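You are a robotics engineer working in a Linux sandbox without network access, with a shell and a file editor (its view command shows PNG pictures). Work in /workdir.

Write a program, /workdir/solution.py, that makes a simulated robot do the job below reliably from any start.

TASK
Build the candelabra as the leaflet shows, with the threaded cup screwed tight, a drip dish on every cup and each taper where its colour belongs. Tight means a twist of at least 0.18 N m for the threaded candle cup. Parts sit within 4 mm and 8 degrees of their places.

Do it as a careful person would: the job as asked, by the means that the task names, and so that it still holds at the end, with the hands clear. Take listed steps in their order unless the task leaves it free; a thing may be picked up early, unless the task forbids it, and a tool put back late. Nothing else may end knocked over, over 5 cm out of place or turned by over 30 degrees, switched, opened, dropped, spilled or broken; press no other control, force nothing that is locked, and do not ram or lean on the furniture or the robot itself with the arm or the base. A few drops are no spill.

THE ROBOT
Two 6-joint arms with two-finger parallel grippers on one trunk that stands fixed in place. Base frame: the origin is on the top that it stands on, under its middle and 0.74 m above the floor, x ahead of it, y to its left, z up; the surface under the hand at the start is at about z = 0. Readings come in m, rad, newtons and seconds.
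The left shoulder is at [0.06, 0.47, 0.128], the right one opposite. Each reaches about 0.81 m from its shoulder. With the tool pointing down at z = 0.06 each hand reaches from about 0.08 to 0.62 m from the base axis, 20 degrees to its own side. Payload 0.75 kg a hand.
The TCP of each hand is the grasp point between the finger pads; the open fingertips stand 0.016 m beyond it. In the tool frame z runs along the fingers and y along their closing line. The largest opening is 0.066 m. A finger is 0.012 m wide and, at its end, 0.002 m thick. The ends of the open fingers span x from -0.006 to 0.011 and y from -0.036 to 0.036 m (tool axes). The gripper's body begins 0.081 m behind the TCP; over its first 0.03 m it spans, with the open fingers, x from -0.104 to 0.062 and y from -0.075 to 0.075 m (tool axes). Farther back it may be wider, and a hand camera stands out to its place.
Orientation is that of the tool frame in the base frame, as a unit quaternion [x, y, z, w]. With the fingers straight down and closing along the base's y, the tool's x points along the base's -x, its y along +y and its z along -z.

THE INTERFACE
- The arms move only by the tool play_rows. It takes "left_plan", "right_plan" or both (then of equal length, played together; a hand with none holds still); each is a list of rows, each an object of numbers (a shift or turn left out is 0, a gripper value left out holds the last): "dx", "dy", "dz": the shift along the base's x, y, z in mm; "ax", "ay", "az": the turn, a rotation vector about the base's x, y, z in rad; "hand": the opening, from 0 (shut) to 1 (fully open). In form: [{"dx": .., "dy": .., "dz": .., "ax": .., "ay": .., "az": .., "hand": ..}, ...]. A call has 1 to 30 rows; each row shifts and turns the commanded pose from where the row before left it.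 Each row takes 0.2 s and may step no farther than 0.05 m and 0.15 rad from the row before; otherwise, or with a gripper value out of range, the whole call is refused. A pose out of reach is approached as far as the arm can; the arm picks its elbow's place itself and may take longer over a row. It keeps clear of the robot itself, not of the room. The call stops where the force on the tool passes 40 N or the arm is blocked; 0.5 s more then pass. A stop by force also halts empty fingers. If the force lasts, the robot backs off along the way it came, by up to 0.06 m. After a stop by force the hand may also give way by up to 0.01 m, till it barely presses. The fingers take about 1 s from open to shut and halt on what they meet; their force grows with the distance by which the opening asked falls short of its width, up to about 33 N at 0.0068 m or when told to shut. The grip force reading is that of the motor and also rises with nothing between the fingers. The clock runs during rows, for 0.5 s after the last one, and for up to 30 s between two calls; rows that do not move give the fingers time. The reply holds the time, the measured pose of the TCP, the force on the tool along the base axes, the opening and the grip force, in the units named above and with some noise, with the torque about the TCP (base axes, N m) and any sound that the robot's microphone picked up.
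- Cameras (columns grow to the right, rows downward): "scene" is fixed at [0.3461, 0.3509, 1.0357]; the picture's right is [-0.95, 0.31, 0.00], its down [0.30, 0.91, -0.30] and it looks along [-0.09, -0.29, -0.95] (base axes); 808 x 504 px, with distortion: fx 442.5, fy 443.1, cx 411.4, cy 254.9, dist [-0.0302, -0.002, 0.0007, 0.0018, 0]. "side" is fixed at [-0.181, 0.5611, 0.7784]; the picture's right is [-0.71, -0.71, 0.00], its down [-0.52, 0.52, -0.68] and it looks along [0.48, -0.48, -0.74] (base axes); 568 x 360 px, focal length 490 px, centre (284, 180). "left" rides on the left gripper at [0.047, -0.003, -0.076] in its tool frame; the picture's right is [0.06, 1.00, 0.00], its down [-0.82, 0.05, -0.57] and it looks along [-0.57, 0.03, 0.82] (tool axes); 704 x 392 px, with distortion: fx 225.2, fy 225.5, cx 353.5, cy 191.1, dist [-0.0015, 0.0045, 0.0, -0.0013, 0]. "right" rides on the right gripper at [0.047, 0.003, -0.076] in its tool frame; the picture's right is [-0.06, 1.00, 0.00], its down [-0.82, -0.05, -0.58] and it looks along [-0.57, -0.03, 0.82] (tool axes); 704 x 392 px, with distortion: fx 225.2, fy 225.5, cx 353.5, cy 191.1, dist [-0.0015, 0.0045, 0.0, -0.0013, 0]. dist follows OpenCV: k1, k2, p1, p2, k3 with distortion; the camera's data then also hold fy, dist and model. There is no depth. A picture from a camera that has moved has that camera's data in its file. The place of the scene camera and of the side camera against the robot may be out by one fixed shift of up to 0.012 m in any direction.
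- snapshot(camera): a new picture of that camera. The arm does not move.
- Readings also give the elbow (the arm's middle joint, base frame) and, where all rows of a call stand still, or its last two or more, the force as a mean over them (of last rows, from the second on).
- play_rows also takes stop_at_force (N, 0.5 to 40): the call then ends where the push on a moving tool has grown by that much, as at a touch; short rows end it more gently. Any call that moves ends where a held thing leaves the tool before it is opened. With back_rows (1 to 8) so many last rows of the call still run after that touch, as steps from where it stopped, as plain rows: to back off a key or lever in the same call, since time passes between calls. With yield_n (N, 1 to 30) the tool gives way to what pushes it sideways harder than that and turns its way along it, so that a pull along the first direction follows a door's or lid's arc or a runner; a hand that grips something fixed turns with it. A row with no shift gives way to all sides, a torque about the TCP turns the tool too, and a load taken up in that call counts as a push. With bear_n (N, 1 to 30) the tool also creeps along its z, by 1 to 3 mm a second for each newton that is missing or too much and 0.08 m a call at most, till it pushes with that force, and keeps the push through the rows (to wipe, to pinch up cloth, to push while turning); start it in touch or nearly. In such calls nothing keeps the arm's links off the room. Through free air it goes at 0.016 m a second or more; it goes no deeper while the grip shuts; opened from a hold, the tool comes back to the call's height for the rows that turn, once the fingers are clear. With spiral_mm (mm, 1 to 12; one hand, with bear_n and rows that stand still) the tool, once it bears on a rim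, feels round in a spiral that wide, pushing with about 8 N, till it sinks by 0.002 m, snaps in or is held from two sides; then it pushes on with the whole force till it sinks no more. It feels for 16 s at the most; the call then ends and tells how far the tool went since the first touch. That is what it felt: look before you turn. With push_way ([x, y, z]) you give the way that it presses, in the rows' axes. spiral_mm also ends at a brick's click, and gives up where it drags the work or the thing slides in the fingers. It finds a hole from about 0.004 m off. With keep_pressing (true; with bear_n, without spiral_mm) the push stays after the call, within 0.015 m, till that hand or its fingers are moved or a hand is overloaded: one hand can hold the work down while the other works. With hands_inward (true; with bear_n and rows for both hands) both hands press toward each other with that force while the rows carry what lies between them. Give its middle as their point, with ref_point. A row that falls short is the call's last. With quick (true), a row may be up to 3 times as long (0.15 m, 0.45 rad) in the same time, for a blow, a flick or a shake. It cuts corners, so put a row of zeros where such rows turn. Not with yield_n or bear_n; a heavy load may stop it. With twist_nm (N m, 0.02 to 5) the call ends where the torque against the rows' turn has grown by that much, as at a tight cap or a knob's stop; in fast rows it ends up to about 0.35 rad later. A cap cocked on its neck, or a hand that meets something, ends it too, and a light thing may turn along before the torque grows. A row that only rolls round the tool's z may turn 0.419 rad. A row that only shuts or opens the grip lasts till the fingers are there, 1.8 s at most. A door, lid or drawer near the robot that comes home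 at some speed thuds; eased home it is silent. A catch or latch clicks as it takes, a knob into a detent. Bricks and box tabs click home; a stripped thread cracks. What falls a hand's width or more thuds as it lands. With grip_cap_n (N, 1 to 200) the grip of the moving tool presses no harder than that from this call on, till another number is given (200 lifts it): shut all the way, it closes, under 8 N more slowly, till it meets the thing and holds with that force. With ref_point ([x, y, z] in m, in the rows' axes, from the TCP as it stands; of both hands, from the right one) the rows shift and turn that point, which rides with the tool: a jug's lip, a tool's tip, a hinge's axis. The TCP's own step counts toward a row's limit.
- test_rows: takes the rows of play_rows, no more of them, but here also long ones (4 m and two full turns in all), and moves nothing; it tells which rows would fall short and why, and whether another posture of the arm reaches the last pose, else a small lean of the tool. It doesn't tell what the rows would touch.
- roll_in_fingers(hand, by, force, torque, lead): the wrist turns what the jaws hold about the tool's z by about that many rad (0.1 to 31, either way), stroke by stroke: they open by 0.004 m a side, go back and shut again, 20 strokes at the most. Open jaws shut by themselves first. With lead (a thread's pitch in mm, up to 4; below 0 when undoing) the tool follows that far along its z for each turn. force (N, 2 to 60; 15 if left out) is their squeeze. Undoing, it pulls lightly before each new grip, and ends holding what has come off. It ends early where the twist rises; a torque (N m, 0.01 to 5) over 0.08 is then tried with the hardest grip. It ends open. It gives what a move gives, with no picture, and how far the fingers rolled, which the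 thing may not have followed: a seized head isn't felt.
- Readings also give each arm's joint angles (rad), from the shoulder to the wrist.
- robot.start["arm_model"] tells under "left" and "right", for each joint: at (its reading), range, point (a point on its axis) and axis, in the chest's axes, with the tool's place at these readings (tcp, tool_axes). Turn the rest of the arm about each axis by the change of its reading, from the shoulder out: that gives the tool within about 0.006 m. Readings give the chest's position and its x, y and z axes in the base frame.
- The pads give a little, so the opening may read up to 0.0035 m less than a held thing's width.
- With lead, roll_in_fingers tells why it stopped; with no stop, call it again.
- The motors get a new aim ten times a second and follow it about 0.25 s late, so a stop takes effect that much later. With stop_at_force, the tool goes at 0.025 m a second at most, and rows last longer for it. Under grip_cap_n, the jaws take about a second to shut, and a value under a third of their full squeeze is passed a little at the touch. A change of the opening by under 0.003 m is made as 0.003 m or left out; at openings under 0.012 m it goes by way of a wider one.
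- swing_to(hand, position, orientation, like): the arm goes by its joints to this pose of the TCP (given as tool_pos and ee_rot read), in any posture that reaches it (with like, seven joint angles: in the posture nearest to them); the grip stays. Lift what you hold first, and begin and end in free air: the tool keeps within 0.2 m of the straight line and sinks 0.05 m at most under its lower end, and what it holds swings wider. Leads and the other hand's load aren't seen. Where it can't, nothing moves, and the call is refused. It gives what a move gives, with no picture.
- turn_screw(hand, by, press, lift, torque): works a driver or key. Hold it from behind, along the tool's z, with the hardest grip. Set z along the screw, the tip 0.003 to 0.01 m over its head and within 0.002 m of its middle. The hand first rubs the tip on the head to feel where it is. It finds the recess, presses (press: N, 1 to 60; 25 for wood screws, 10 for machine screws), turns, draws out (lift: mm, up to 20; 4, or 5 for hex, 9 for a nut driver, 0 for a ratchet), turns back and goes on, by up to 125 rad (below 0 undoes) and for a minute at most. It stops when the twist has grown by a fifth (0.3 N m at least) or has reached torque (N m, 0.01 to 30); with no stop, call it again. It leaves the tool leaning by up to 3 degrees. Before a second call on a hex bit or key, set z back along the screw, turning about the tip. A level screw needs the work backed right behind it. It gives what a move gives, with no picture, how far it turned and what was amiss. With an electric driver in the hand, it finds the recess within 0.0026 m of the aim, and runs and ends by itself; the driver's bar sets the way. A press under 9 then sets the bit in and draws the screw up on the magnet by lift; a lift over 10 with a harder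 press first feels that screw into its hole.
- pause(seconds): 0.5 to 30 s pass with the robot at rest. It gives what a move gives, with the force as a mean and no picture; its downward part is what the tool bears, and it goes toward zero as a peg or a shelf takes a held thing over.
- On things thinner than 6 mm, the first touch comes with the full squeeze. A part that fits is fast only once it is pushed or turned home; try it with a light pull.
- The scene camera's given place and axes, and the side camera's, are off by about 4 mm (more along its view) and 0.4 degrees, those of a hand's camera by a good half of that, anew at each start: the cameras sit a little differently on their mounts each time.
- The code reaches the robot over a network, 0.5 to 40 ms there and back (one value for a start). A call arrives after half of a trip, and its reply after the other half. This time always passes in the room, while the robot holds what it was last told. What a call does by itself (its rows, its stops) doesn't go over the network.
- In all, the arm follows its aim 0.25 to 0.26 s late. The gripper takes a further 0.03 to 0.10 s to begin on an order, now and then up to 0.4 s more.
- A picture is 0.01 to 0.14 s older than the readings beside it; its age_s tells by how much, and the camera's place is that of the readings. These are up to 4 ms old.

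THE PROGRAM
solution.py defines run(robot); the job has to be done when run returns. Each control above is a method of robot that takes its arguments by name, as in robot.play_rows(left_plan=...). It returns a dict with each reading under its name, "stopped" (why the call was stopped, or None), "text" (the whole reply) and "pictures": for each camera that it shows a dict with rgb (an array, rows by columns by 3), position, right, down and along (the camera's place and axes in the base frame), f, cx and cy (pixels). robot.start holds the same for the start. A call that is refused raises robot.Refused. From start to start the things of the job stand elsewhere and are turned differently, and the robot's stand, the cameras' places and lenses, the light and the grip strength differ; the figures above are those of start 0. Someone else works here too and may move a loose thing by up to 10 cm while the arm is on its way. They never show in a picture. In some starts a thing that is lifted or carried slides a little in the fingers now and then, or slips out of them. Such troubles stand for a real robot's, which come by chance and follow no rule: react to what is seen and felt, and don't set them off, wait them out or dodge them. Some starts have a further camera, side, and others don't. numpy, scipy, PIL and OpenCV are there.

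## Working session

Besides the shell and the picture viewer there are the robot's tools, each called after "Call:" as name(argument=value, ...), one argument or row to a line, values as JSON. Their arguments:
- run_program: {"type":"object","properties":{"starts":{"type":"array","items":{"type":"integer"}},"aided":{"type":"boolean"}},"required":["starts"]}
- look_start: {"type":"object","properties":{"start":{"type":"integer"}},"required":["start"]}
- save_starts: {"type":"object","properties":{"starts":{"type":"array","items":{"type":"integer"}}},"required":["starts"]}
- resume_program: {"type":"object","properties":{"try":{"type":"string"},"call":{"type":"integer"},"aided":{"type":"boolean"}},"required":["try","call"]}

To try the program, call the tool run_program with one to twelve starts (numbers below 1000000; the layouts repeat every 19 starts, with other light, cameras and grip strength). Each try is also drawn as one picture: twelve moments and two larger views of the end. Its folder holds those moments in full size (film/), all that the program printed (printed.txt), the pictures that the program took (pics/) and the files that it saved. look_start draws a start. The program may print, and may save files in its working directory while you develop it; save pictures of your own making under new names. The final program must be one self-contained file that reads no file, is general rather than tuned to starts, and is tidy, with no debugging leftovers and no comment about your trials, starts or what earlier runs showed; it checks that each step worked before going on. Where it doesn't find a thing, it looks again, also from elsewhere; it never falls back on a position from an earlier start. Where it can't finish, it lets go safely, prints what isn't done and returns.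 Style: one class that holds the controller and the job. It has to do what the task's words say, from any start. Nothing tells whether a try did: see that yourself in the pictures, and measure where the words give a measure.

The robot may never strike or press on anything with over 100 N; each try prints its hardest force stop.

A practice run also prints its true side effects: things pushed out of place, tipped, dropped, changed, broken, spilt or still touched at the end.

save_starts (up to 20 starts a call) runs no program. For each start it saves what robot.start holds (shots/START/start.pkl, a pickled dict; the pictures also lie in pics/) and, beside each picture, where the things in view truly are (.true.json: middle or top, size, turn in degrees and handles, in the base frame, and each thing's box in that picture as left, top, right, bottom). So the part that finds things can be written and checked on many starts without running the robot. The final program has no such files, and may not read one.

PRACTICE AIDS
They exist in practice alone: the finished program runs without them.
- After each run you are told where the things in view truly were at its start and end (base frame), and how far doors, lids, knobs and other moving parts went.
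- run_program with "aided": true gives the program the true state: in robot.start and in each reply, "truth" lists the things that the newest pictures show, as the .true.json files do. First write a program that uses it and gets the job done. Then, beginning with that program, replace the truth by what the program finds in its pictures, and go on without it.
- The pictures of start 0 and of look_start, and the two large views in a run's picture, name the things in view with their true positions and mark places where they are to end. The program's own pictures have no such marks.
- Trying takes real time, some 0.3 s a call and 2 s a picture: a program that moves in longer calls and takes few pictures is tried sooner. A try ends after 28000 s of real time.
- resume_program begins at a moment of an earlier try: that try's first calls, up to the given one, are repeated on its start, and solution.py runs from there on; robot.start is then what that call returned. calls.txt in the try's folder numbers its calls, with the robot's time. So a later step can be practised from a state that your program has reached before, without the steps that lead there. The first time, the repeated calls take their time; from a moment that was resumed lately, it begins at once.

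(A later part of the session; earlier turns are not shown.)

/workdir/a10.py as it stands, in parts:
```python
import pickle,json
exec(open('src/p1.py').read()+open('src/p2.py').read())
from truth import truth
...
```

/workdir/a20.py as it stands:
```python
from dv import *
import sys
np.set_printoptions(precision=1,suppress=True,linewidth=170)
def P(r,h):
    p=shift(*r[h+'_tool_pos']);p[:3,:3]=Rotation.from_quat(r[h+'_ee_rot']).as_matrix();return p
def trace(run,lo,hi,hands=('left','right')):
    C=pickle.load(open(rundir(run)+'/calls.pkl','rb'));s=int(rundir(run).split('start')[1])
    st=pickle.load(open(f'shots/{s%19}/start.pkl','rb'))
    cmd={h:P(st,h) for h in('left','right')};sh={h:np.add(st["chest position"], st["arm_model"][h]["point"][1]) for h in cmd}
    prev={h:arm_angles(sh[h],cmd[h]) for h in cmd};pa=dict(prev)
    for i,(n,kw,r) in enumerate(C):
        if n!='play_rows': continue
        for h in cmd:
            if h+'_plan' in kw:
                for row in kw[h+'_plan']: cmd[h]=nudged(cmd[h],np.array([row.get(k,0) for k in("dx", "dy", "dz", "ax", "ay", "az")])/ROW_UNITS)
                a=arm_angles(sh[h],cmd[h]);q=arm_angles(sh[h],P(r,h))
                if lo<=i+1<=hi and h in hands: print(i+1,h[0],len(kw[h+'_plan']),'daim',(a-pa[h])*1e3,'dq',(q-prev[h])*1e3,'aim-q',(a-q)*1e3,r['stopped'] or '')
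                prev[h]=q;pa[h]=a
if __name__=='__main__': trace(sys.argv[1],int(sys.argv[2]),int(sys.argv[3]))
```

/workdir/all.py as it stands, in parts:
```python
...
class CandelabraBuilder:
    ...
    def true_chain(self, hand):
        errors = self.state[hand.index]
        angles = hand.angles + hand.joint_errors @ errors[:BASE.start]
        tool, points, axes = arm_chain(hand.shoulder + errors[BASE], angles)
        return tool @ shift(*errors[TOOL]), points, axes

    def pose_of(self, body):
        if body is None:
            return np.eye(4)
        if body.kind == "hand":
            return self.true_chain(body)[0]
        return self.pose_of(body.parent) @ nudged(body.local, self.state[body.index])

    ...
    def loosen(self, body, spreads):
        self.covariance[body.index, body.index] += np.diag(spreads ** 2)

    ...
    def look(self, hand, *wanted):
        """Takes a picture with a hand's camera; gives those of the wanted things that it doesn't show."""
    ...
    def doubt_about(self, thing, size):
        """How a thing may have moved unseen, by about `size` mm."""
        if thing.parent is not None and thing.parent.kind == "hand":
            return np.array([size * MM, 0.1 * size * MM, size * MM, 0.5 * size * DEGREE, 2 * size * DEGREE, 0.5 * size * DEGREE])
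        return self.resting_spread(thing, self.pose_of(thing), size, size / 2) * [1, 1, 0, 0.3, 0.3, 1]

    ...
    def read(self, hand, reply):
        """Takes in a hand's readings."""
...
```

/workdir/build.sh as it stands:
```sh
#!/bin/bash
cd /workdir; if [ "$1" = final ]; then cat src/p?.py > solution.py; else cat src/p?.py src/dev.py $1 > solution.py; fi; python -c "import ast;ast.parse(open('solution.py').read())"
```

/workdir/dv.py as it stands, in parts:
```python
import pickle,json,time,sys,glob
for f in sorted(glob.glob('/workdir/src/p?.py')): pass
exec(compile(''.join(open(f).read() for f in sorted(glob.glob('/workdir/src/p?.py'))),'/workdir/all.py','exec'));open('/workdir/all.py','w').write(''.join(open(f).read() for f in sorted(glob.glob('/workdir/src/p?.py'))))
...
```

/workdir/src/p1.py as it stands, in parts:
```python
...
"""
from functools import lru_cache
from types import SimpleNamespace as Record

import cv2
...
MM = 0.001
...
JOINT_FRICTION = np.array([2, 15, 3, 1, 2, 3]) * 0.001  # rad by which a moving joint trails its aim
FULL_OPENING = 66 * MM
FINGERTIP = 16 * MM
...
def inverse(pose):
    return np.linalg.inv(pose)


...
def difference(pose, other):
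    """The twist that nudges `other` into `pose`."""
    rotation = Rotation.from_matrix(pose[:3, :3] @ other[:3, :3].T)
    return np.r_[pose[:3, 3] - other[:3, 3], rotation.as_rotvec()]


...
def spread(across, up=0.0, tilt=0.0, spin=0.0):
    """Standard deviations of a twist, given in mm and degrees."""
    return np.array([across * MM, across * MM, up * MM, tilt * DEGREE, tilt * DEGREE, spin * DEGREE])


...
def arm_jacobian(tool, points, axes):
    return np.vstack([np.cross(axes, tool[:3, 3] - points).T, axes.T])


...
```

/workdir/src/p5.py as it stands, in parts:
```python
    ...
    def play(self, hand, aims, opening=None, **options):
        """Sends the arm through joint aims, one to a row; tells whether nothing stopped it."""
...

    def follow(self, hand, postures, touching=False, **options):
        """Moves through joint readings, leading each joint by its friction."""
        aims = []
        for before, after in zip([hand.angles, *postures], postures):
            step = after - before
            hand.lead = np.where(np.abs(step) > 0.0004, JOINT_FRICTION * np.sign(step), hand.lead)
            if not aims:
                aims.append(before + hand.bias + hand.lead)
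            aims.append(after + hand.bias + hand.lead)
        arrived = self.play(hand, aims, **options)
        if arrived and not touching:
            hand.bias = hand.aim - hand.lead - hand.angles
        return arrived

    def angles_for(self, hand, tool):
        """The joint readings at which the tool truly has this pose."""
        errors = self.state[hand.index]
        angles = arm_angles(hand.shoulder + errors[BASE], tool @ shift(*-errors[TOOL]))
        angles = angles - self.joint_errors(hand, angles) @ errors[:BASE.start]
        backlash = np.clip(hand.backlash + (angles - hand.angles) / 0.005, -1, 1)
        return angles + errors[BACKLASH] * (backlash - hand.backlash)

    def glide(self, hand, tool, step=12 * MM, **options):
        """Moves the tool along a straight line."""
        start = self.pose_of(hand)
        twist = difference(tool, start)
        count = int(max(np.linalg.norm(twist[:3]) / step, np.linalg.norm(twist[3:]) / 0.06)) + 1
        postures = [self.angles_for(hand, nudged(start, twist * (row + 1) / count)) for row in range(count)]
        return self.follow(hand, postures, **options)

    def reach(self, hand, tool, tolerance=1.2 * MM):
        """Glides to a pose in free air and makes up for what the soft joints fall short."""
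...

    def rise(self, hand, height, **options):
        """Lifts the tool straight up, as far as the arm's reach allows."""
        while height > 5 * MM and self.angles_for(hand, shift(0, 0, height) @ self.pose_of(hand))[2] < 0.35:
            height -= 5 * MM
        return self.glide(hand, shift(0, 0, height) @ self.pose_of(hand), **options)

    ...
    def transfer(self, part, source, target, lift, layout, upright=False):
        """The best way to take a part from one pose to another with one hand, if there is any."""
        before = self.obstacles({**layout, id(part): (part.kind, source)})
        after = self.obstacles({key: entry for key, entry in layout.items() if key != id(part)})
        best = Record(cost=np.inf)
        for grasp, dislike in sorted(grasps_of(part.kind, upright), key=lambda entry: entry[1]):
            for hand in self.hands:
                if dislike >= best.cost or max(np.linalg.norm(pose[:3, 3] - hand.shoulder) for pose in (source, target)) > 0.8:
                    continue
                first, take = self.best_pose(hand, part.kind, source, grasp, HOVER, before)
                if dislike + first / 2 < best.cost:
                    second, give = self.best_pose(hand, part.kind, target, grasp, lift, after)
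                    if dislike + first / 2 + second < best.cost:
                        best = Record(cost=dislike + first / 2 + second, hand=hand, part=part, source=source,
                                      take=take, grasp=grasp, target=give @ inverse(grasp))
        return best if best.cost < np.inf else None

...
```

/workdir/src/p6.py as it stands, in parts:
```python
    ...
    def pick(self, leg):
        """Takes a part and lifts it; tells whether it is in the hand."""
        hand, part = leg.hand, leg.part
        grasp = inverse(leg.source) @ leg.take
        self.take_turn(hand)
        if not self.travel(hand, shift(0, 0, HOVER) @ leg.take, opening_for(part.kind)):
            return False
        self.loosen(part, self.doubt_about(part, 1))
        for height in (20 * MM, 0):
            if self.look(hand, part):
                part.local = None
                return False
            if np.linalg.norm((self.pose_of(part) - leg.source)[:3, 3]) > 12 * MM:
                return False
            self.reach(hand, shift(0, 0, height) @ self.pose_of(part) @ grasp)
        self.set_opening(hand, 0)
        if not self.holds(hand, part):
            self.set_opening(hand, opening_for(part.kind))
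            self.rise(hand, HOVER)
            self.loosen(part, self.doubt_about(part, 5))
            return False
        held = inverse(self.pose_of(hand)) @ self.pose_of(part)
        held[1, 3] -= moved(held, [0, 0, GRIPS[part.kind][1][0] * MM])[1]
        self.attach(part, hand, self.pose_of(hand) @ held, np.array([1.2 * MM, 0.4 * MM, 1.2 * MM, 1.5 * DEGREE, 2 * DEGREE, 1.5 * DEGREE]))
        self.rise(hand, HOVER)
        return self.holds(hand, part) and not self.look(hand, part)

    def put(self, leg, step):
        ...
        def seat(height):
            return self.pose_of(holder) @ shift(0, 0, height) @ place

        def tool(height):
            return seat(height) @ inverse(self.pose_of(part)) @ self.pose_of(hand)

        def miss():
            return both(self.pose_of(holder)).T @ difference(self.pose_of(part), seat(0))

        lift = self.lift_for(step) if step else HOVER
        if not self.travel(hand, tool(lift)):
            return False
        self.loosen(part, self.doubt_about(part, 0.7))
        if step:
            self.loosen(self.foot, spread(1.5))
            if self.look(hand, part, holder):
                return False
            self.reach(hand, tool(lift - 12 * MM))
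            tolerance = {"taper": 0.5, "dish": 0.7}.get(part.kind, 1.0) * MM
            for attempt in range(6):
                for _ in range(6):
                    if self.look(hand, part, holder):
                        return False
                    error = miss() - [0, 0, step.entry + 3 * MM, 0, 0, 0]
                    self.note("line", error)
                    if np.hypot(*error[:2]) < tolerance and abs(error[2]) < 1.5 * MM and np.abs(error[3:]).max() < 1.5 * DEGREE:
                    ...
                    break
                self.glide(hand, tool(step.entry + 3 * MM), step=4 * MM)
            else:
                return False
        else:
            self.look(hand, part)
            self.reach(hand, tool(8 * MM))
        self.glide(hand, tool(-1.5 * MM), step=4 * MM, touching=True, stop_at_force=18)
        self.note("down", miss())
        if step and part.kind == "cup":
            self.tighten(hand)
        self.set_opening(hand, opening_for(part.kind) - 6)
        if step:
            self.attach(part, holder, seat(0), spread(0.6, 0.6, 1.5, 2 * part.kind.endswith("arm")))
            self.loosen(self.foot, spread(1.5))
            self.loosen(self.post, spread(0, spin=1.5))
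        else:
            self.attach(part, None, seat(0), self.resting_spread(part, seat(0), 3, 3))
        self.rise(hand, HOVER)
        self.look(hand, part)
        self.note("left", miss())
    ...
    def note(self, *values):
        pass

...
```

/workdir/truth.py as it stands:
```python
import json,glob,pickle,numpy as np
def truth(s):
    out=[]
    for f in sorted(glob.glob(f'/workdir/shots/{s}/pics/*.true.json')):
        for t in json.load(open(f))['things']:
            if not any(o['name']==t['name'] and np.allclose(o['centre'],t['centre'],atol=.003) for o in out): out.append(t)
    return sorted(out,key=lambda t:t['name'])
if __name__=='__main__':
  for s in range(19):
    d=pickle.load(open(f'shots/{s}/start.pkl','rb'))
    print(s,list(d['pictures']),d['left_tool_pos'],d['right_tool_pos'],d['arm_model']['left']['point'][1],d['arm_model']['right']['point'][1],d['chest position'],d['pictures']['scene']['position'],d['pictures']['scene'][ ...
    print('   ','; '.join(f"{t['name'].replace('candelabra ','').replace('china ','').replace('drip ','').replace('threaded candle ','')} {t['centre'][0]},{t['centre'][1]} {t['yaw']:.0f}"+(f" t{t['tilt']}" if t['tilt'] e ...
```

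```bash
cd /workdir
python - <<'EOF'
import re
def sub(f,a,b,n=1):
    s=open(f).read();assert s.count(a)>=1,(f,a);open(f,'w').write(s.replace(a,b) if n==0 else s.replace(a,b,n))
sub('src/p5.py','take=take, grasp=grasp, target=give @ inverse(grasp))','take=take, target=give @ inverse(take) @ source)')
sub('src/p1.py','FULL_OPENING =','JOINT_SCATTER = np.array([1.2, 2, 1.5, 2, 2, 1.5]) * 0.001  # rad by which it misses where it is to stop\nFULL_OPENING =')
sub('src/p1.py','from functools import lru_cache\n','from functools import lru_cache\nfrom itertools import combinations\n')
s=open('src/p5.py').read()
a=s.index('    def follow(');b=s.index('    def angles_for(')
s=s[:a]+'''    def follow(self, hand, postures, touching=False, **options):
        """Moves through joint readings, leading each joint by its friction."""
        aims, asked = [], np.abs(np.subtract(postures, hand.angles)).max(axis=0) > 0.0002
        for before, after in zip([hand.angles, *postures], postures):
            hand.lead = np.where(np.abs(after - before) > 0.0002, JOINT_FRICTION * np.sign(after - before), hand.lead)
            aims += [np.where(asked, angles + hand.bias + hand.lead, hand.aim) for angles in ([after] if aims else [before, after])]
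        arrived = self.play(hand, aims, **options)
        if arrived and not touching:
            hand.bias = np.where(asked, hand.aim - hand.lead - hand.angles, hand.bias)
        return arrived

'''+s[b:]
a=s.index('    def rise(')
s=s[:a]+'''    def drift_of(self, hand, part, goal):
        """How a held part would miss the goal if the shoulder alone lowered it, and how each joint changes that."""
        pose = self.pose_of(part)
        jacobian = arm_jacobian(pose, *self.true_chain(hand)[1:])
        lowering = np.eye(6) - np.outer(jacobian[:, 1], np.eye(6)[2]) / jacobian[2, 1]
        return lowering @ difference(pose, goal), lowering @ jacobian

    def line_up(self, hand, part, goal, tolerances):
        """Trims the joints, as few as will do since each stops with some scatter, till the part is bound for the goal."""
        for _ in range(10):
            error, jacobian = self.drift_of(hand, part, goal)
            error, jacobian = error / tolerances, jacobian / tolerances[:, None]
            self.note("   trim", error * tolerances, self.pose_of(part)[2, 3] * 1000 - goal[2, 3] * 1000)
            if error @ error < 1 or not 1 * MM < self.pose_of(part)[2, 3] - goal[2, 3] < 9 * MM:
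                return
            options = []
            for joints in (list(chosen) for count in range(1, 6) for chosen in combinations((0, 2, 3, 4, 5), count)):
                step, columns = np.zeros(6), jacobian[:, joints]
                step[joints] = np.linalg.solve(columns.T @ columns + np.eye(len(joints)) / 0.05 ** 2, -columns.T @ error)
                options.append((((error + jacobian @ step) ** 2).sum() + ((columns * JOINT_SCATTER[joints]) ** 2).sum(), step))
            self.follow(hand, [hand.angles + min(options, key=lambda option: option[0])[1]])

    def lower(self, hand, part, depth):
        """Lowers a held part by the shoulder alone, which leaves the other joints where they are."""
        rate = arm_jacobian(self.pose_of(part), *self.true_chain(hand)[1:])[2, 1]
        depths = np.linspace(0, depth, int(depth / (3 * MM)) + 2)[1:]
        return self.follow(hand, [hand.angles - np.eye(6)[1] * down / rate for down in depths], touching=True)

'''+s[a:]
open('src/p5.py','w').write(s)
s=open('src/p6.py').read()
a=s.index('            self.reach(hand, tool(lift - 12 * MM))');b=s.index('        else:\n            self.look(hand, part)\n            self.reach(hand, tool(8 * MM))')
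s=s[:a]+'''            self.reach(hand, tool(step.entry + 12 * MM), 2 * MM)
            tolerances = spread({"taper": 0.35, "dish": 0.55}.get(part.kind, 0.8), 1, 2.5, 2.5 if part.kind.endswith("arm") else 20)
            for attempt in range(6):
                for _ in range(8):
                    if self.look(hand, part, holder):
                        return False
                    error, height = self.drift_of(hand, part, seat(step.entry))[0], miss()[2] - step.entry
                    self.note("line", error, height * 1000)
                    if height < 7 * MM and np.linalg.norm(error / tolerances) < 1.3:
                        break
                    if not 2 * MM < height < 7 * MM or np.hypot(*error[:2]) > 2.5 * MM:
                        self.glide(hand, tool(step.entry + 5 * MM), step=4 * MM)
                    self.line_up(hand, part, seat(step.entry), tolerances)
                self.lower(hand, part, miss()[2] - step.entry + 5 * MM)
                self.note("lowered", miss() - [0, 0, step.entry, 0, 0, 0])
                self.loosen(part, self.doubt_about(part, 0.5))
                self.loosen(self.foot, spread(0.5))
                self.look(hand, part, holder)
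                self.note("entered", miss() - [0, 0, step.entry, 0, 0, 0])
                if miss()[2] < step.entry - 2.5 * MM:
                    break
                self.glide(hand, tool(step.entry + 5 * MM), step=4 * MM)
            else:
                return False
'''+s[b:]
s=s.replace('''        self.note("down", miss())
''','''        self.note("down", miss())
        if miss()[2] > 2 * MM:
            self.lower(hand, part, miss()[2] + 1 * MM)
            self.note("down", miss())
''')
open('src/p6.py','w').write(s)
EOF
cat > ed.py <<'EOF'
def sub(f,a,b,n=1):
    f='/workdir/src/'+f+'.py';s=open(f).read();assert s.count(a)>=1,(f,a);assert n==0 or s.count(a)==1,('many',f,a);open(f,'w').write(s.replace(a,b))
def between(f,a,b,new):
    f='/workdir/src/'+f+'.py';s=open(f).read();i=s.index(a);j=s.index(b,i+1) if b else len(s);open(f,'w').write(s[:i]+new+s[j:])
EOF
./build.sh; python truth.py | head -22 | cut -c1-220
```

```text
0 ['scene', 'right', 'left', 'side'] [0.3565, 0.2198, 0.2308] [0.3484, -0.0631, 0.2283] [0.06, 0.47, 0.0] [0.06, -0.47, 0.0] [-0.0, -0.0, 0.1278] [0.3461 0.3509 1.0357] 442.5 225.2 (392, 704, 3)
    foot 0.247,0.074 178; bead 0.28,-0.084 81; collar 0.414,0.423 61; cream taper 0.413,-0.174 1; dish 0.221,-0.255 -142; dish 0.523,-0.263 21; dish 0.318,-0.284 135; dish 0.434,0.024 142; dish 0.24,-0.166 106; long arm 
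1 ['scene', 'right', 'left', 'side'] [0.3338, 0.119, 0.2299] [0.3235, -0.1449, 0.2763] [0.06, 0.47, 0.0] [0.06, -0.47, 0.0] [0.0001, 0.0001, 0.1282] [-0.0867  0.2802  1.4536] 665.4 225.2 (392, 704, 3)
    foot 0.329,0.085 166; bead 0.384,0.24 70; collar 0.481,0.3 172; cream taper 0.42,-0.175 0; dish 0.21,-0.204 17; dish 0.512,-0.146 61; dish 0.185,-0.343 174; dish 0.468,0.029 -63; dish 0.283,-0.095 112; long arm 0.148
2 ['scene', 'right', 'left', 'side'] [0.3133, 0.1656, 0.231] [0.3287, -0.1317, 0.2304] [0.06, 0.47, 0.0] [0.06, -0.47, 0.0] [0.0001, 0.0, 0.128] [-0.2109  0.0301  1.3569] 665.4 225.2 (392, 704, 3)
    foot 0.279,0.058 9; bead 0.118,0.264 -80; collar 0.321,0.477 -28; cream taper 0.411,-0.139 -4; dish 0.333,0.229 40; dish 0.049,-0.13 162; dish 0.251,-0.178 -34; dish 0.249,-0.307 11; dish 0.153,-0.081 87; long arm 0.
3 ['scene', 'right', 'left', 'side'] [0.3635, 0.2073, 0.2311] [0.2752, -0.0927, 0.2763] [0.06, 0.47, 0.0] [0.06, -0.47, 0.0] [-0.0001, -0.0, 0.128] [0.3793 0.1841 1.0646] 436.8 225.2 (392, 704, 3)
    foot 0.297,0.002 3; bead 0.28,0.169 37; collar 0.421,0.433 78; cream taper 0.42,-0.175 0; dish 0.48,0.027 74; dish 0.312,-0.201 -159; dish 0.594,-0.148 -112; dish 0.143,-0.089 -4; dish 0.508,-0.122 144; long arm 0.17
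4 ['scene', 'right', 'left', 'side'] [0.3778, 0.2398, 0.2306] [0.3796, -0.6439, 0.2134] [0.06, 0.47, 0.0] [0.06, -0.47, 0.0] [0.0001, -0.0002, 0.1281] [ 0.0139 -0.1691  1.2347] 665.4 225.2 (392, 704, 3)
    foot 0.31,0.072 -87; bead 0.463,0.358 -12; collar 0.474,0.179 -142; cream taper 0.476,-0.149 11; dish 0.296,-0.057 -166; dish 0.154,0.137 90; dish 0.117,0.044 44; dish 0.24,-0.268 -113; dish 0.325,-0.313 27; long arm
5 ['scene', 'right', 'left', 'side'] [0.3266, 0.1377, 0.2302] [0.3216, -0.1479, 0.2304] [0.06, 0.47, 0.0] [0.06, -0.47, 0.0] [0.0, -0.0001, 0.1279] [-0.2964 -0.0121  1.448 ] 665.4 225.2 (392, 704, 3)
    foot 0.312,0.121 85; bead 0.266,-0.072 -129; collar 0.477,0.035 -153; cream taper 0.43,-0.15 -6; dish 0.032,-0.132 -20; dish 0.188,-0.125 172; dish 0.166,-0.298 -159; dish 0.419,-0.427 169; dish 0.256,-0.205 -72; lon
6 ['scene', 'right', 'left', 'side'] [0.3442, 0.0845, 0.2289] [0.3306, -0.2563, 0.2314] [0.06, 0.47, 0.0] [0.06, -0.47, 0.0] [0.0, 0.0001, 0.128] [0.4607 0.0444 1.0893] 419.0 225.2 (392, 704, 3)
    foot 0.314,-0.048 111; bead 0.457,0.31 95; collar 0.441,0.143 114; cream taper 0.453,-0.28 3; dish 0.312,-0.315 -106; dish 0.162,-0.063 113; dish 0.424,-0.468 160; dish 0.227,-0.249 -62; dish 0.475,-0.102 -177; long 
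7 ['scene', 'right', 'left', 'side'] [0.3589, 0.3044, 0.2843] [0.2892, -0.0169, 0.2285] [0.06, 0.47, 0.0] [0.06, -0.47, 0.0] [0.0, -0.0, 0.128] [0.2065 0.2965 1.1358] 471.6 225.2 (392, 704, 3)
    foot 0.229,0.065 91; bead 0.086,-0.015 13; collar 0.337,0.184 -133; cream taper 0.414,-0.124 18; dish 0.133,-0.116 -58; dish 0.174,-0.215 128; dish 0.236,-0.062 152; dish 0.313,-0.345 -179; dish 0.374,0.091 -139; lon
8 ['scene', 'right', 'left', 'side'] [0.3248, 0.1414, 0.2311] [0.3314, -0.126, 0.2301] [0.06, 0.47, 0.0] [0.06, -0.47, 0.0] [0.0001, 0.0, 0.1281] [-0.1736  0.1546  1.3796] 665.4 225.2 (392, 704, 3)
    foot 0.174,0.049 -42; bead 0.11,0.196 170; collar 0.339,0.196 -172; cream taper 0.423,-0.163 -1; dish 0.561,-0.083 45; dish 0.22,-0.276 -127; dish 0.279,-0.369 -48; dish 0.32,-0.039 -102; dish 0.384,0.055 -11; long a
9 ['scene', 'right', 'left', 'side'] [0.3523, 0.0384, 0.2288] [0.415, -0.3073, 0.2305] [0.06, 0.47, 0.0] [0.06, -0.47, 0.0] [-0.0001, -0.0001, 0.128] [ 0.0065 -0.0545  1.0351] 665.4 225.2 (392, 704, 3)
    foot 0.312,-0.057 85; bead 0.443,0.061 -31; collar 0.165,-0.083 -9; cream taper 0.446,-0.291 -2; dish 0.28,-0.31 -173; dish 0.159,-0.216 90; dish 0.345,-0.219 -126; dish 0.258,-0.432 -172; dish 0.448,-0.046 82; long 
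10 ['scene', 'right', 'left', 'side'] [0.3248, 0.1424, 0.2566] [0.2809, -0.0719, 0.2659] [0.06, 0.47, 0.0] [0.06, -0.47, 0.0] [-0.0, -0.0, 0.128] [0.4603 0.1148 1.146 ] 438.5 225.2 (392, 704, 3)
    foot 0.282,-0.007 -20; bead 0.407,0.449 153; collar 0.273,0.34 166; cream taper 0.416,-0.173 -2; dish 0.53,-0.045 118; dish 0.112,-0.007 -27; dish 0.132,-0.099 119; dish 0.439,0.058 36; dish 0.485,-0.381 -173; long aException ignored on flushing sys.stdout:
BrokenPipeError: [Errno 32] Broken pipe
```

Call:
run_program(
  starts=[3,2,8,10],
  aided=true,
)

```text
start 3: the program ran to its end; ended at 173 s after 97 calls; force stops 0; side effects: none; picture: runs/012_start3/film.png
truly, at the start (base frame, m): candelabra foot middle [0.297, 0.002, 0.085], turned 3.0 degrees; long candelabra arm middle [0.179, 0.248, 0.023], turned 90.0 degrees; china bead middle [0.28, 0.169, 0.012], turned 37.0 degrees; short candelabra arm middle [0.285, 0.327, 0.023], turned 58.0 degrees; china collar middle [0.421, 0.433, 0.005], turned 78.0 degrees; drip dish middle [0.48, 0.027, 0.006], turned 74.0 degrees; blue taper middle [0.42, -0.071, 0.068], turned 0.0 degrees; drip dish middle [0.312, -0.201, 0.006], turned -159.0 degrees; blue taper middle [0.42, -0.227, 0.068], turned 0.0 degrees; drip dish middle [0.594, -0.148, 0.006], turned -112.0 degrees; pink taper middle [0.42, -0.279, 0.068], turned 0.0 degrees; drip dish middle [0.143, -0.089, 0.006], turned -4.0 degrees; pink taper middle [0.42, -0.123, 0.068], turned 0.0 degrees; drip dish middle [0.508, -0.122, 0.006], turned 144.0 degrees; cream taper middle [0.42, -0.175, 0.068], turned 0.0 degrees; threaded candle cup middle [0.412, 0.289, 0.019], turned 72.0 degrees
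truly, at the end (base frame, m): candelabra foot middle [0.297, 0.002, 0.085], turned 3.0 degrees; long candelabra arm middle [0.297, 0.002, 0.111], turned -177.0 degrees; china bead middle [0.266, 0.179, 0.012], turned 39.0 degrees; short candelabra arm middle [0.285, 0.327, 0.023], turned 58.0 degrees; china collar middle [0.421, 0.433, 0.005], turned 78.0 degrees; drip dish middle [0.48, 0.027, 0.006], turned 74.0 degrees; blue taper middle [0.42, -0.071, 0.068], turned 0.0 degrees; drip dish middle [0.312, -0.201, 0.006], turned -159.0 degrees; blue taper middle [0.42, -0.227, 0.068], turned 0.0 degrees; drip dish middle [0.594, -0.148, 0.006], turned -112.0 degrees; pink taper middle [0.42, -0.279, 0.068], turned 0.0 degrees; drip dish middle [0.143, -0.089, 0.006], turned -4.0 degrees; pink taper middle [0.42, -0.123, 0.068], turned 0.0 degrees; drip dish middle [0.508, -0.122, 0.006], turned 144.0 degrees; cream taper middle [0.42, -0.175, 0.068], turned 0.0 degrees; threaded candle cup middle [0.412, 0.289, 0.019], turned 72.0 degrees
Traceback (most recent call last):
  File "solution.py", line 1348, in run
    b=Dev(TAP);MAIN(b);b.flush()
               ~~~~^^^
  File "solution.py", line 1353, in MAIN
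    def MAIN(b): b.build()
                 ~~~~~~~^^
  File "solution.py", line 1298, in build
    leg, final = route[0], len(route) == 1
                 ~~~~~^^^
TypeError: 'NoneType' object is not subscriptable

start 2: the program ran to its end; ended at 344 s after 152 calls; force stops 0; side effects: none; picture: runs/012_start2/film.png
truly, at the start (base frame, m): candelabra foot middle [0.279, 0.058, 0.085], turned 9.0 degrees; long candelabra arm middle [0.303, 0.345, 0.023], turned -4.0 degrees; china bead middle [0.118, 0.264, 0.012], turned -80.0 degrees; short candelabra arm middle [0.411, 0.15, 0.023], turned -92.0 degrees; china collar middle [0.321, 0.477, 0.005], turned -28.0 degrees; drip dish middle [0.333, 0.229, 0.006], turned 40.0 degrees; blue taper middle [0.419, -0.035, 0.068], turned -4.0 degrees; drip dish middle [0.049, -0.13, 0.006], turned 162.0 degrees; blue taper middle [0.407, -0.191, 0.068], turned -4.0 degrees; drip dish middle [0.251, -0.178, 0.006], turned -34.0 degrees; pink taper middle [0.403, -0.243, 0.068], turned -4.0 degrees; drip dish middle [0.249, -0.307, 0.006], turned 11.0 degrees; pink taper middle [0.415, -0.087, 0.068], turned -4.0 degrees; drip dish middle [0.153, -0.081, 0.006], turned 87.0 degrees; cream taper middle [0.411, -0.139, 0.068], turned -4.0 degrees; threaded candle cup middle [0.163, 0.175, 0.019], turned -165.0 degrees
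truly, at the end (base frame, m): candelabra foot middle [0.279, 0.058, 0.085], turned 9.0 degrees; long candelabra arm middle [0.279, 0.058, 0.111], turned 10.0 degrees; china bead middle [0.278, 0.058, 0.118], turned 3.0 degrees; short candelabra arm middle [0.37, 0.153, 0.018], turned -93.0 degrees; china collar middle [0.321, 0.477, 0.005], turned -28.0 degrees; drip dish middle [0.32, 0.23, 0.006], turned 44.0 degrees; blue taper middle [0.419, -0.035, 0.068], turned -4.0 degrees; drip dish middle [0.049, -0.13, 0.006], turned 162.0 degrees; blue taper middle [0.407, -0.191, 0.068], turned -4.0 degrees; drip dish middle [0.251, -0.178, 0.006], turned -34.0 degrees; pink taper middle [0.403, -0.243, 0.068], turned -4.0 degrees; drip dish middle [0.249, -0.307, 0.006], turned 11.0 degrees; pink taper middle [0.415, -0.087, 0.068], turned -4.0 degrees; drip dish middle [0.153, -0.081, 0.006], turned 87.0 degrees; cream taper middle [0.411, -0.139, 0.068], turned -4.0 degrees; threaded candle cup middle [0.163, 0.175, 0.019], turned -165.0 degrees
Traceback (most recent call last):
  File "solution.py", line 1348, in run
    b=Dev(TAP);MAIN(b);b.flush()
               ~~~~^^^
  File "solution.py", line 1353, in MAIN
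    def MAIN(b): b.build()
                 ~~~~~~~^^
  File "solution.py", line 1303, in build
    raise RuntimeError("put failed")
RuntimeError: put failed

start 8: the program ran to its end; ended at 304 s after 154 calls; force stops 0; side effects: none; picture: runs/012_start8/film.png
truly, at the start (base frame, m): candelabra foot middle [0.174, 0.049, 0.085], turned -42.0 degrees; long candelabra arm middle [0.26, 0.363, 0.023], turned -93.0 degrees; china bead middle [0.11, 0.196, 0.012], turned 170.0 degrees; short candelabra arm middle [0.421, 0.324, 0.023], turned -99.0 degrees; china collar middle [0.339, 0.196, 0.005], turned -172.0 degrees; drip dish middle [0.561, -0.083, 0.006], turned 45.0 degrees; blue taper middle [0.425, -0.059, 0.068], turned -1.0 degrees; drip dish middle [0.22, -0.276, 0.006], turned -127.0 degrees; blue taper middle [0.421, -0.215, 0.068], turned -1.0 degrees; drip dish middle [0.279, -0.369, 0.006], turned -48.0 degrees; pink taper middle [0.42, -0.267, 0.068], turned -1.0 degrees; drip dish middle [0.32, -0.039, 0.006], turned -102.0 degrees; pink taper middle [0.424, -0.111, 0.068], turned -1.0 degrees; drip dish middle [0.384, 0.055, 0.006], turned -11.0 degrees; cream taper middle [0.423, -0.163, 0.068], turned -1.0 degrees; threaded candle cup middle [0.496, 0.246, 0.019], turned -8.0 degrees
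truly, at the end (base frame, m): candelabra foot middle [0.174, 0.049, 0.085], turned -42.0 degrees; long candelabra arm middle [0.174, 0.049, 0.111], turned -132.0 degrees; china bead middle [0.173, 0.05, 0.118], turned -158.0 degrees; short candelabra arm middle [0.174, 0.049, 0.153], turned 139.0 degrees; china collar middle [0.175, 0.049, 0.153], turned 177.0 degrees; drip dish middle [0.561, -0.083, 0.006], turned 45.0 degrees; blue taper middle [0.425, -0.059, 0.068], turned -1.0 degrees; drip dish middle [0.22, -0.276, 0.006], turned -127.0 degrees; blue taper middle [0.421, -0.215, 0.068], turned -1.0 degrees; drip dish middle [0.279, -0.369, 0.006], turned -48.0 degrees; pink taper middle [0.42, -0.267, 0.068], turned -1.0 degrees; drip dish middle [0.32, -0.039, 0.006], turned -102.0 degrees; pink taper middle [0.424, -0.111, 0.068], turned -1.0 degrees; drip dish middle [0.384, 0.055, 0.006], turned -11.0 degrees; cream taper middle [0.423, -0.163, 0.068], turned -1.0 degrees; threaded candle cup middle [0.489, 0.242, 0.02], turned -49.0 degrees
Traceback (most recent call last):
  File "solution.py", line 1348, in run
    b=Dev(TAP);MAIN(b);b.flush()
               ~~~~^^^
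  File "solution.py", line 1353, in MAIN
    def MAIN(b): b.build()
                 ~~~~~~~^^
  File "solution.py", line 1298, in build
    leg, final = route[0], len(route) == 1
                 ~~~~~^^^
TypeError: 'NoneType' object is not subscriptable

start 10: the program ran to its end; ended at 582 s after 288 calls; force stops 0; side effects: candelabra cup is still touched; picture: runs/012_start10/film.png
truly, at the start (base frame, m): candelabra foot middle [0.282, -0.007, 0.085], turned -20.0 degrees; long candelabra arm middle [0.369, 0.199, 0.023], turned -11.0 degrees; china bead middle [0.407, 0.449, 0.012], turned 153.0 degrees; short candelabra arm middle [0.119, 0.177, 0.023], turned 107.0 degrees; china collar middle [0.273, 0.34, 0.005], turned 166.0 degrees; drip dish middle [0.53, -0.045, 0.006], turned 118.0 degrees; blue taper middle [0.42, -0.069, 0.068], turned -2.0 degrees; drip dish middle [0.112, -0.007, 0.006], turned -27.0 degrees; blue taper middle [0.414, -0.225, 0.068], turned -2.0 degrees; drip dish middle [0.132, -0.099, 0.006], turned 119.0 degrees; pink taper middle [0.413, -0.277, 0.068], turned -2.0 degrees; drip dish middle [0.439, 0.058, 0.006], turned 36.0 degrees; pink taper middle [0.418, -0.121, 0.068], turned -2.0 degrees; drip dish middle [0.485, -0.381, 0.006], turned -173.0 degrees; cream taper middle [0.416, -0.173, 0.068], turned -2.0 degrees; threaded candle cup middle [0.424, 0.34, 0.019], turned 112.0 degrees
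truly, at the end (base frame, m): candelabra foot middle [0.282, -0.007, 0.085], turned -20.0 degrees; long candelabra arm middle [0.281, -0.007, 0.111], turned -110.0 degrees; china bead middle [0.281, -0.007, 0.118], turned 83.0 degrees; short candelabra arm middle [0.281, -0.007, 0.153], turned 160.0 degrees; china collar middle [0.281, -0.007, 0.153], turned -139.0 degrees; drip dish middle [0.53, -0.045, 0.006], turned 118.0 degrees; blue taper middle [0.42, -0.069, 0.068], turned -2.0 degrees; drip dish middle [0.112, -0.007, 0.006], turned -27.0 degrees; blue taper middle [0.414, -0.225, 0.068], turned -2.0 degrees; drip dish middle [0.132, -0.099, 0.006], turned 119.0 degrees; pink taper middle [0.413, -0.277, 0.068], turned -2.0 degrees; drip dish middle [0.439, 0.058, 0.006], turned 36.0 degrees; pink taper middle [0.418, -0.121, 0.068], turned -2.0 degrees; drip dish middle [0.485, -0.381, 0.006], turned -173.0 degrees; cream taper middle [0.416, -0.173, 0.068], turned -2.0 degrees; threaded candle cup middle [0.159, -0.148, 0.095], turned 75.0 degrees
on.py", line 828, in play
    if self.take_reply(self.robot.play_rows(**{hand.name + "_plan": rows}, **options)):
                       ~~~~~~~~~~~~~~~~~~~~^^^^^^^^^^^^^^^^^^^^^^^^^^^^^^^^^^^^^^^^^^
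  File "solution.py", line 1326, in call
    s.n+=1;r=getattr(s.r,name)(**kw);s.t=r.get('time_s',s.t);s.last=r
             ~~~~~~~~~~~~~~~~~^^^^^^
           ~~~~~~~~~~~~^^
Refused: row 1 steps farther than a row can; nothing moved
```

```bash
cd /workdir && cat > L.sh <<'EOF'
#!/bin/bash
# L.sh RUN lo hi [all] : log lines between call numbers
awk -v lo=$2 -v hi=$3 -v all=$4 '{n=($1=="look")?$2:$1; if(n+0>=lo && n+0<=hi && (all=="all" || ($1!="look" && $3!="trim")) || (all=="look" && $1=="look" && n+0>=lo && n+0<=hi)) print}' /workdir/runs/$1*/log.txt | sed 's/  */ /g' | cut -c1-170
EOF
chmod +x L.sh; ./L.sh 012_start3 60 200 look; echo; ./L.sh 012_start2 85 200 look
```

```text
60 131s line [0.7 -0.3 0.0 | 0.5 0.1 0.0] 4.26
 look 60 left: foo+91 lon+69 tap+98 tap+97 tap+98 dis+80 dis+100 dis+78 pos+88
61 133s lowered [0.7 -0.4 -2.3 | 0.6 0.0 0.0]
62 133s entered [0.8 -0.3 -1.9 | 0.5 -0.0 0.0]
 look 62 left: foo+89 lon+71 tap+100 tap+92 tap+100 dis+81 dis+98 dis+77 pos+79
64 134s line [-0.5 1.6 0.0 | 0.8 0.3 0.1] -1.67
 look 64 left: foo+87 lon+65 tap+100 tap+95 tap+97 rac!50 dis+73 dis+88 dis+79 pos+70
69 138s line [-0.3 -0.1 0.0 | 0.3 0.4 -0.3] 5.01
 look 69 left: foo+88 lon+68 tap+98 tap+61 tap+100 tap+98 dis+80 dis+93 dis+76 pos+87
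70 140s lowered [-1.0 2.4 1.4 | 0.3 0.3 -0.3]
71 140s entered [-1.3 2.6 1.0 | 0.4 0.4 -0.4]
 look 71 left: foo+85 lon+67 tap+98 tap+79 tap+100 tap+97 rac!46 dis+76 dis+86 dis+80 pos+77
73 142s line [0.1 2.1 0.0 | 0.9 0.2 0.1] 4.87
 look 73 left: foo+89 lon+72 tap+98 tap+79 tap+99 dis+78 dis+83 dis+77 pos+92
75 143s line [0.3 0.3 0.0 | 0.7 0.1 0.1] 7.54
 look 75 left: foo+90 lon+62 tap+100 tap+97 tap+98 dis+81 dis+95 dis+77 pos+78
77 144s line [0.3 -2.8 0.0 | 0.2 0.3 0.1] 9.37
 look 77 left: foo+90 lon+67 tap+100 tap+84 tap+100 tap+100 dis+79 dis+87 dis+78 pos+88
80 147s line [0.2 -0.0 0.0 | 0.5 0.3 0.2] 5.56
 look 80 left: foo+90 lon+66 tap+100 tap+97 tap+98 dis+78 dis+95 dis+78 pos+85
81 148s lowered [0.9 1.9 -1.9 | 0.8 0.2 0.2]
82 148s entered [1.2 2.2 -2.5 | 0.9 0.2 0.1]
 look 82 left: foo+88 lon+68 tap+100 tap+90 tap+100 dis+77 dis+89 dis+77 pos+79
83 153s down [0.4 0.7 5.2 | -0.5 -0.4 -0.2]
84 154s down [0.3 0.8 3.2 | -0.7 -0.4 -0.3]
87 157s left [-0.2 0.4 -0.1 | -0.2 -0.2 -0.3]
87 157s leg bead left 1 0.77
 look 87 left: foo+88 lon+67 tap+91 tap+94 tap+95 tap+94 tap+97 rac+66 dis+81 dis+75 dis+81 dis+80 pos+81
 look 89 left: foo+88 lon!54 bea+91 tap+84 tap+59 tap+90 tap+83 tap+88 rac+76 dis!48 dis+56 dis!50 pos+99
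 look 93 left: foo+75 lon+57 bea+90 tap+88 tap+68 tap+89 tap+100 tap+76 rac+83 dis!39 dis+59 dis+62
97 173s STOP play_rows stopped in row 6 (left hand): the held thing left the tool; the commanded pose is now the measured one
97 173s Traceback (most recent call last):
97 173s real 265 cpu 29

 look 87 right: foo+83 tap+78 tap!58 rac!49 dis+76 dis!38 dis+100 MISSING taper
 look 89 right: lea+68 foo+86 lon+79 sho+79 cup+69 tap+69 tap+69 tap+70 rac+74 dis+81 dis+73 dis+100 dis+78 dis+64 pos+90 MISSING taper
90 234s leg bead left 1 0.92
 look 92 left: foo+95 cup!35 bea+89 dis!42 MISSING taper
 look 97 left: foo!42 bea+82 dis+59 MISSING taper
 look 102 left: foo+99 cup!30 bea+96 dis+56 MISSING taper
 look 104 left: lea+100 foo+91 lon+60 sho+84 bea+94 tap+100 tap+81 dis+78 dis+71 pos+83 MISSING taper
107 261s line [2.2 -1.4 0.0 | 1.1 0.5 0.2] 11.66
 look 107 left: lea+100 foo+92 lon+63 sho+82 bea+95 tap+96 tap+97 dis+74 dis+61 pos+75 MISSING taper
115 268s line [0.4 -0.4 0.0 | 0.2 -0.2 0.6] 4.78
 look 115 left: lea+100 foo+92 lon+60 sho+78 bea+95 tap+97 tap+95 dis+75 dis!45 pos+65 MISSING taper
116 270s lowered [-0.5 -0.1 -3.0 | 0.8 -0.1 0.4]
117 270s entered [-0.5 -0.2 -3.0 | 0.7 -0.2 0.3]
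 look 117 left: lea+100 foo+93 lon+69 sho+82 bea+89 tap+91 tap+100 dis+81 dis+66 dis!32 pos+67 MISSING taper
118 274s down [1.1 -0.3 1.8 | -0.6 0.2 -0.0]
121 277s left [-0.1 0.4 -0.1 | -2.6 -1.5 0.0]
 look 121 left: lea+100 foo+93 lon+67 sho+83 bea+87 tap+95 tap+97 rac+58 dis+84 dis+60 pos+66 MISSING taper
 look 126 scene: lea+84 foo+85 lon+75 sho+88 cup+57 bea+93 col+66 tap+96 tap+96 tap+74 tap+75 rac+70 dis+95 dis+100 dis+92 dis+100 dis+90 pos+78 MISSING taper
 look 127 side: lea+57 foo+92 lon+77 sho+88 cup+60 bea+87 tap+90 tap+97 tap+95 tap+68 rac!53 dis!26 dis+82 dis!8 dis+84 dis+97 pos+90 MISSING taper
 look 129 left: lea+96 foo+87 lon!50 sho+81 cup!49 bea!43 col+66 dis!24 dis+73 MISSING taper
 look 131 left: lea+100 foo+89 lon+77 sho+95 cup+60 bea+92 tap+95 tap+94 tap+98 tap+93 rac+65 dis+95 dis+76 dis+84 dis+76 pos+59 MISSING taper
 look 134 right: foo+78 lon!24 tap+91 tap!54 rac!48 dis+76 dis!45 dis+100 MISSING taper
 look 136 right: lea!50 foo+86 lon+73 sho+85 cup!55 bea+89 tap+74 tap+73 rac+64 dis+85 dis+73 dis+100 dis+78 dis+78 pos+100 MISSING taper
137 321s leg short arm left 1 0.66
 look 139 left: foo+84 sho+70 tap+84 rac+78 MISSING taper
 look 144 left: foo+100 sho+71 tap+77 rac+86 MISSING taper
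 look 151 left: lea+98 foo+78 sho+60 MISSING taper
152 344s STOP play_rows stopped in row 1 (left hand): the held thing left the tool; the commanded pose is now the measured one
152 344s Traceback (most recent call last):
152 344s real 535 cpu 66
```

```bash
cd /workdir && ./L.sh 012_start10 1 400; echo;  ./L.sh 012_start8 120 200 look
```

```text
39 144s leg long arm left 1 0.92
58 172s line [0.0 -1.8 0.0 | 1.2 0.4 0.2] 11.62
62 175s line [0.7 0.0 0.0 | 0.4 0.4 -0.3] 2.54
63 177s lowered [-0.0 0.7 -5.1 | 1.0 -0.3 -0.4]
64 177s entered [0.0 0.5 -5.3 | 1.0 -0.3 -0.3]
65 182s down [-1.1 0.8 1.0 | -0.4 0.4 0.0]
68 185s left [0.1 0.4 -0.3 | -0.3 -1.0 0.0]
84 228s leg bead left 1 0.75
101 275s leg bead left 1 0.66
122 302s line [0.2 -1.5 0.0 | 1.4 0.5 -0.3] 9.15
124 303s line [0.1 -1.3 0.0 | 0.4 0.1 -0.1] 9.39
127 306s line [0.4 0.4 0.0 | 0.4 0.1 0.2] 6.67
128 308s lowered [0.2 -0.9 -1.6 | 0.2 -0.4 0.2]
129 308s entered [0.0 -0.9 -1.8 | 0.2 -0.4 0.2]
131 309s line [-0.0 1.9 0.0 | 0.9 0.3 -0.3] 0.57
135 313s line [-0.4 -0.2 0.0 | 0.8 0.1 -0.4] 5.81
136 315s lowered [1.0 1.1 -0.6 | 0.4 -0.8 -0.4]
137 315s entered [1.1 1.0 -0.6 | 0.3 -0.8 -0.5]
139 316s line [1.6 2.8 0.0 | 0.8 0.2 -0.0] 5.50
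147 323s line [0.5 0.1 0.0 | 0.6 -0.2 0.6] 5.00
148 325s lowered [0.5 0.3 -5.3 | 0.1 -0.8 0.5]
149 325s entered [0.4 0.0 -5.5 | 0.0 -0.7 0.5]
150 329s down [-0.4 0.6 0.5 | -0.2 0.4 -0.4]
153 332s left [-0.1 0.6 -0.2 | -1.8 2.3 -0.0]
169 375s leg short arm left 1 0.95
188 403s line [-1.5 -1.2 0.0 | 1.3 1.0 0.0] 13.64
190 405s line [0.0 0.2 0.0 | 0.3 0.1 0.0] 6.03
191 407s lowered [0.9 -0.1 5.5 | -0.3 0.0 0.3]
192 407s entered [0.7 -0.5 5.5 | -0.5 0.1 0.3]
194 408s line [0.0 0.0 0.0 | 0.6 0.1 0.1] 7.95
197 410s line [0.0 -0.6 0.0 | 0.4 0.4 0.0] 7.43
199 412s line [-0.5 0.4 0.0 | 0.5 0.4 0.2] 5.57
200 414s lowered [0.0 1.2 -4.7 | 1.0 -0.8 0.1]
201 414s entered [0.0 1.0 -4.6 | 0.9 -0.8 0.1]
202 417s down [-0.5 0.1 -0.8 | 0.0 -0.2 0.0]
205 420s left [-0.1 0.6 -0.3 | 0.6 0.1 0.1]
221 464s leg collar left 1 0.91
241 495s line [-0.5 0.9 0.0 | 1.8 0.8 -0.1] 11.53
247 500s line [0.4 0.3 0.0 | 0.5 0.0 0.8] 1.40
248 502s lowered [1.3 0.9 -3.8 | 0.7 -0.8 0.9]
249 502s entered [1.2 0.4 -3.7 | 0.5 -0.8 0.9]
250 504s down [-0.6 -1.1 -1.2 | -0.1 -0.0 -0.1]
253 507s left [0.0 0.9 -0.6 | -0.5 0.1 -0.0]
269 551s leg cup left 2 1.77
287 582s down [62.4 77.8 70.6 | 12.8 -2.8 0.3]
288 582s Traceback (most recent call last):
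288 582s real 973 cpu 88

 look 124 left: cup!30 col+64 tap+76 tap+97 tap+90 tap+97 tap+97 rac+85 dis!54 dis!50 dis+60
 look 130 left: lea+96 foo+95 cup!35 col+65 tap+86 tap+96 tap+89 rac+60 dis!47 dis+70
 look 132 left: foo+91 lon+64 sho+61 bea+93 col+61 tap+94 tap+96 rac+95 dis+85 dis+85 dis+82 dis+88 pos+69
134 274s line [-1.5 -1.3 0.0 | 2.0 0.6 -0.2] 12.29
 look 134 left: foo+93 lon+60 sho+60 bea+80 col+66 tap+98 rac+97 dis+79 dis+81 dis+75 dis+84 pos+89
137 277s line [-0.3 0.4 0.0 | 0.6 0.2 0.2] 3.12
 look 137 left: foo+91 lon+60 sho+69 bea+92 col+70 tap+98 dis+74 dis+80 dis+74 dis+78 pos+68
138 278s lowered [0.0 -1.6 -3.7 | 0.6 -0.5 0.2]
139 278s entered [0.2 -1.7 -3.9 | 0.4 -0.4 0.3]
 look 139 left: foo+89 lon+64 sho+56 bea+89 col+70 tap+98 dis+79 dis+73 dis+72 dis+84 pos+83
140 280s down [0.2 -1.3 -1.2 | -0.3 0.0 -0.2]
143 283s left [0.5 -0.4 -0.1 | 0.3 0.0 -0.0]
143 283s leg cup left 2 2.20
 look 143 left: foo+93 lon+68 sho+68 bea+97 col+77 tap+96 tap+98 tap+95 rac+88 dis+88 dis+92 dis+80 dis+84 pos+68
 look 145 left: lea+71 cup+58 dis!48
 look 149 left: lea+74 cup+62
154 304s STOP play_rows stopped in row 7 (left hand): the held thing left the tool; the commanded pose is now the measured one
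154 304s Traceback (most recent call last):
154 304s real 500 cpu 61
```

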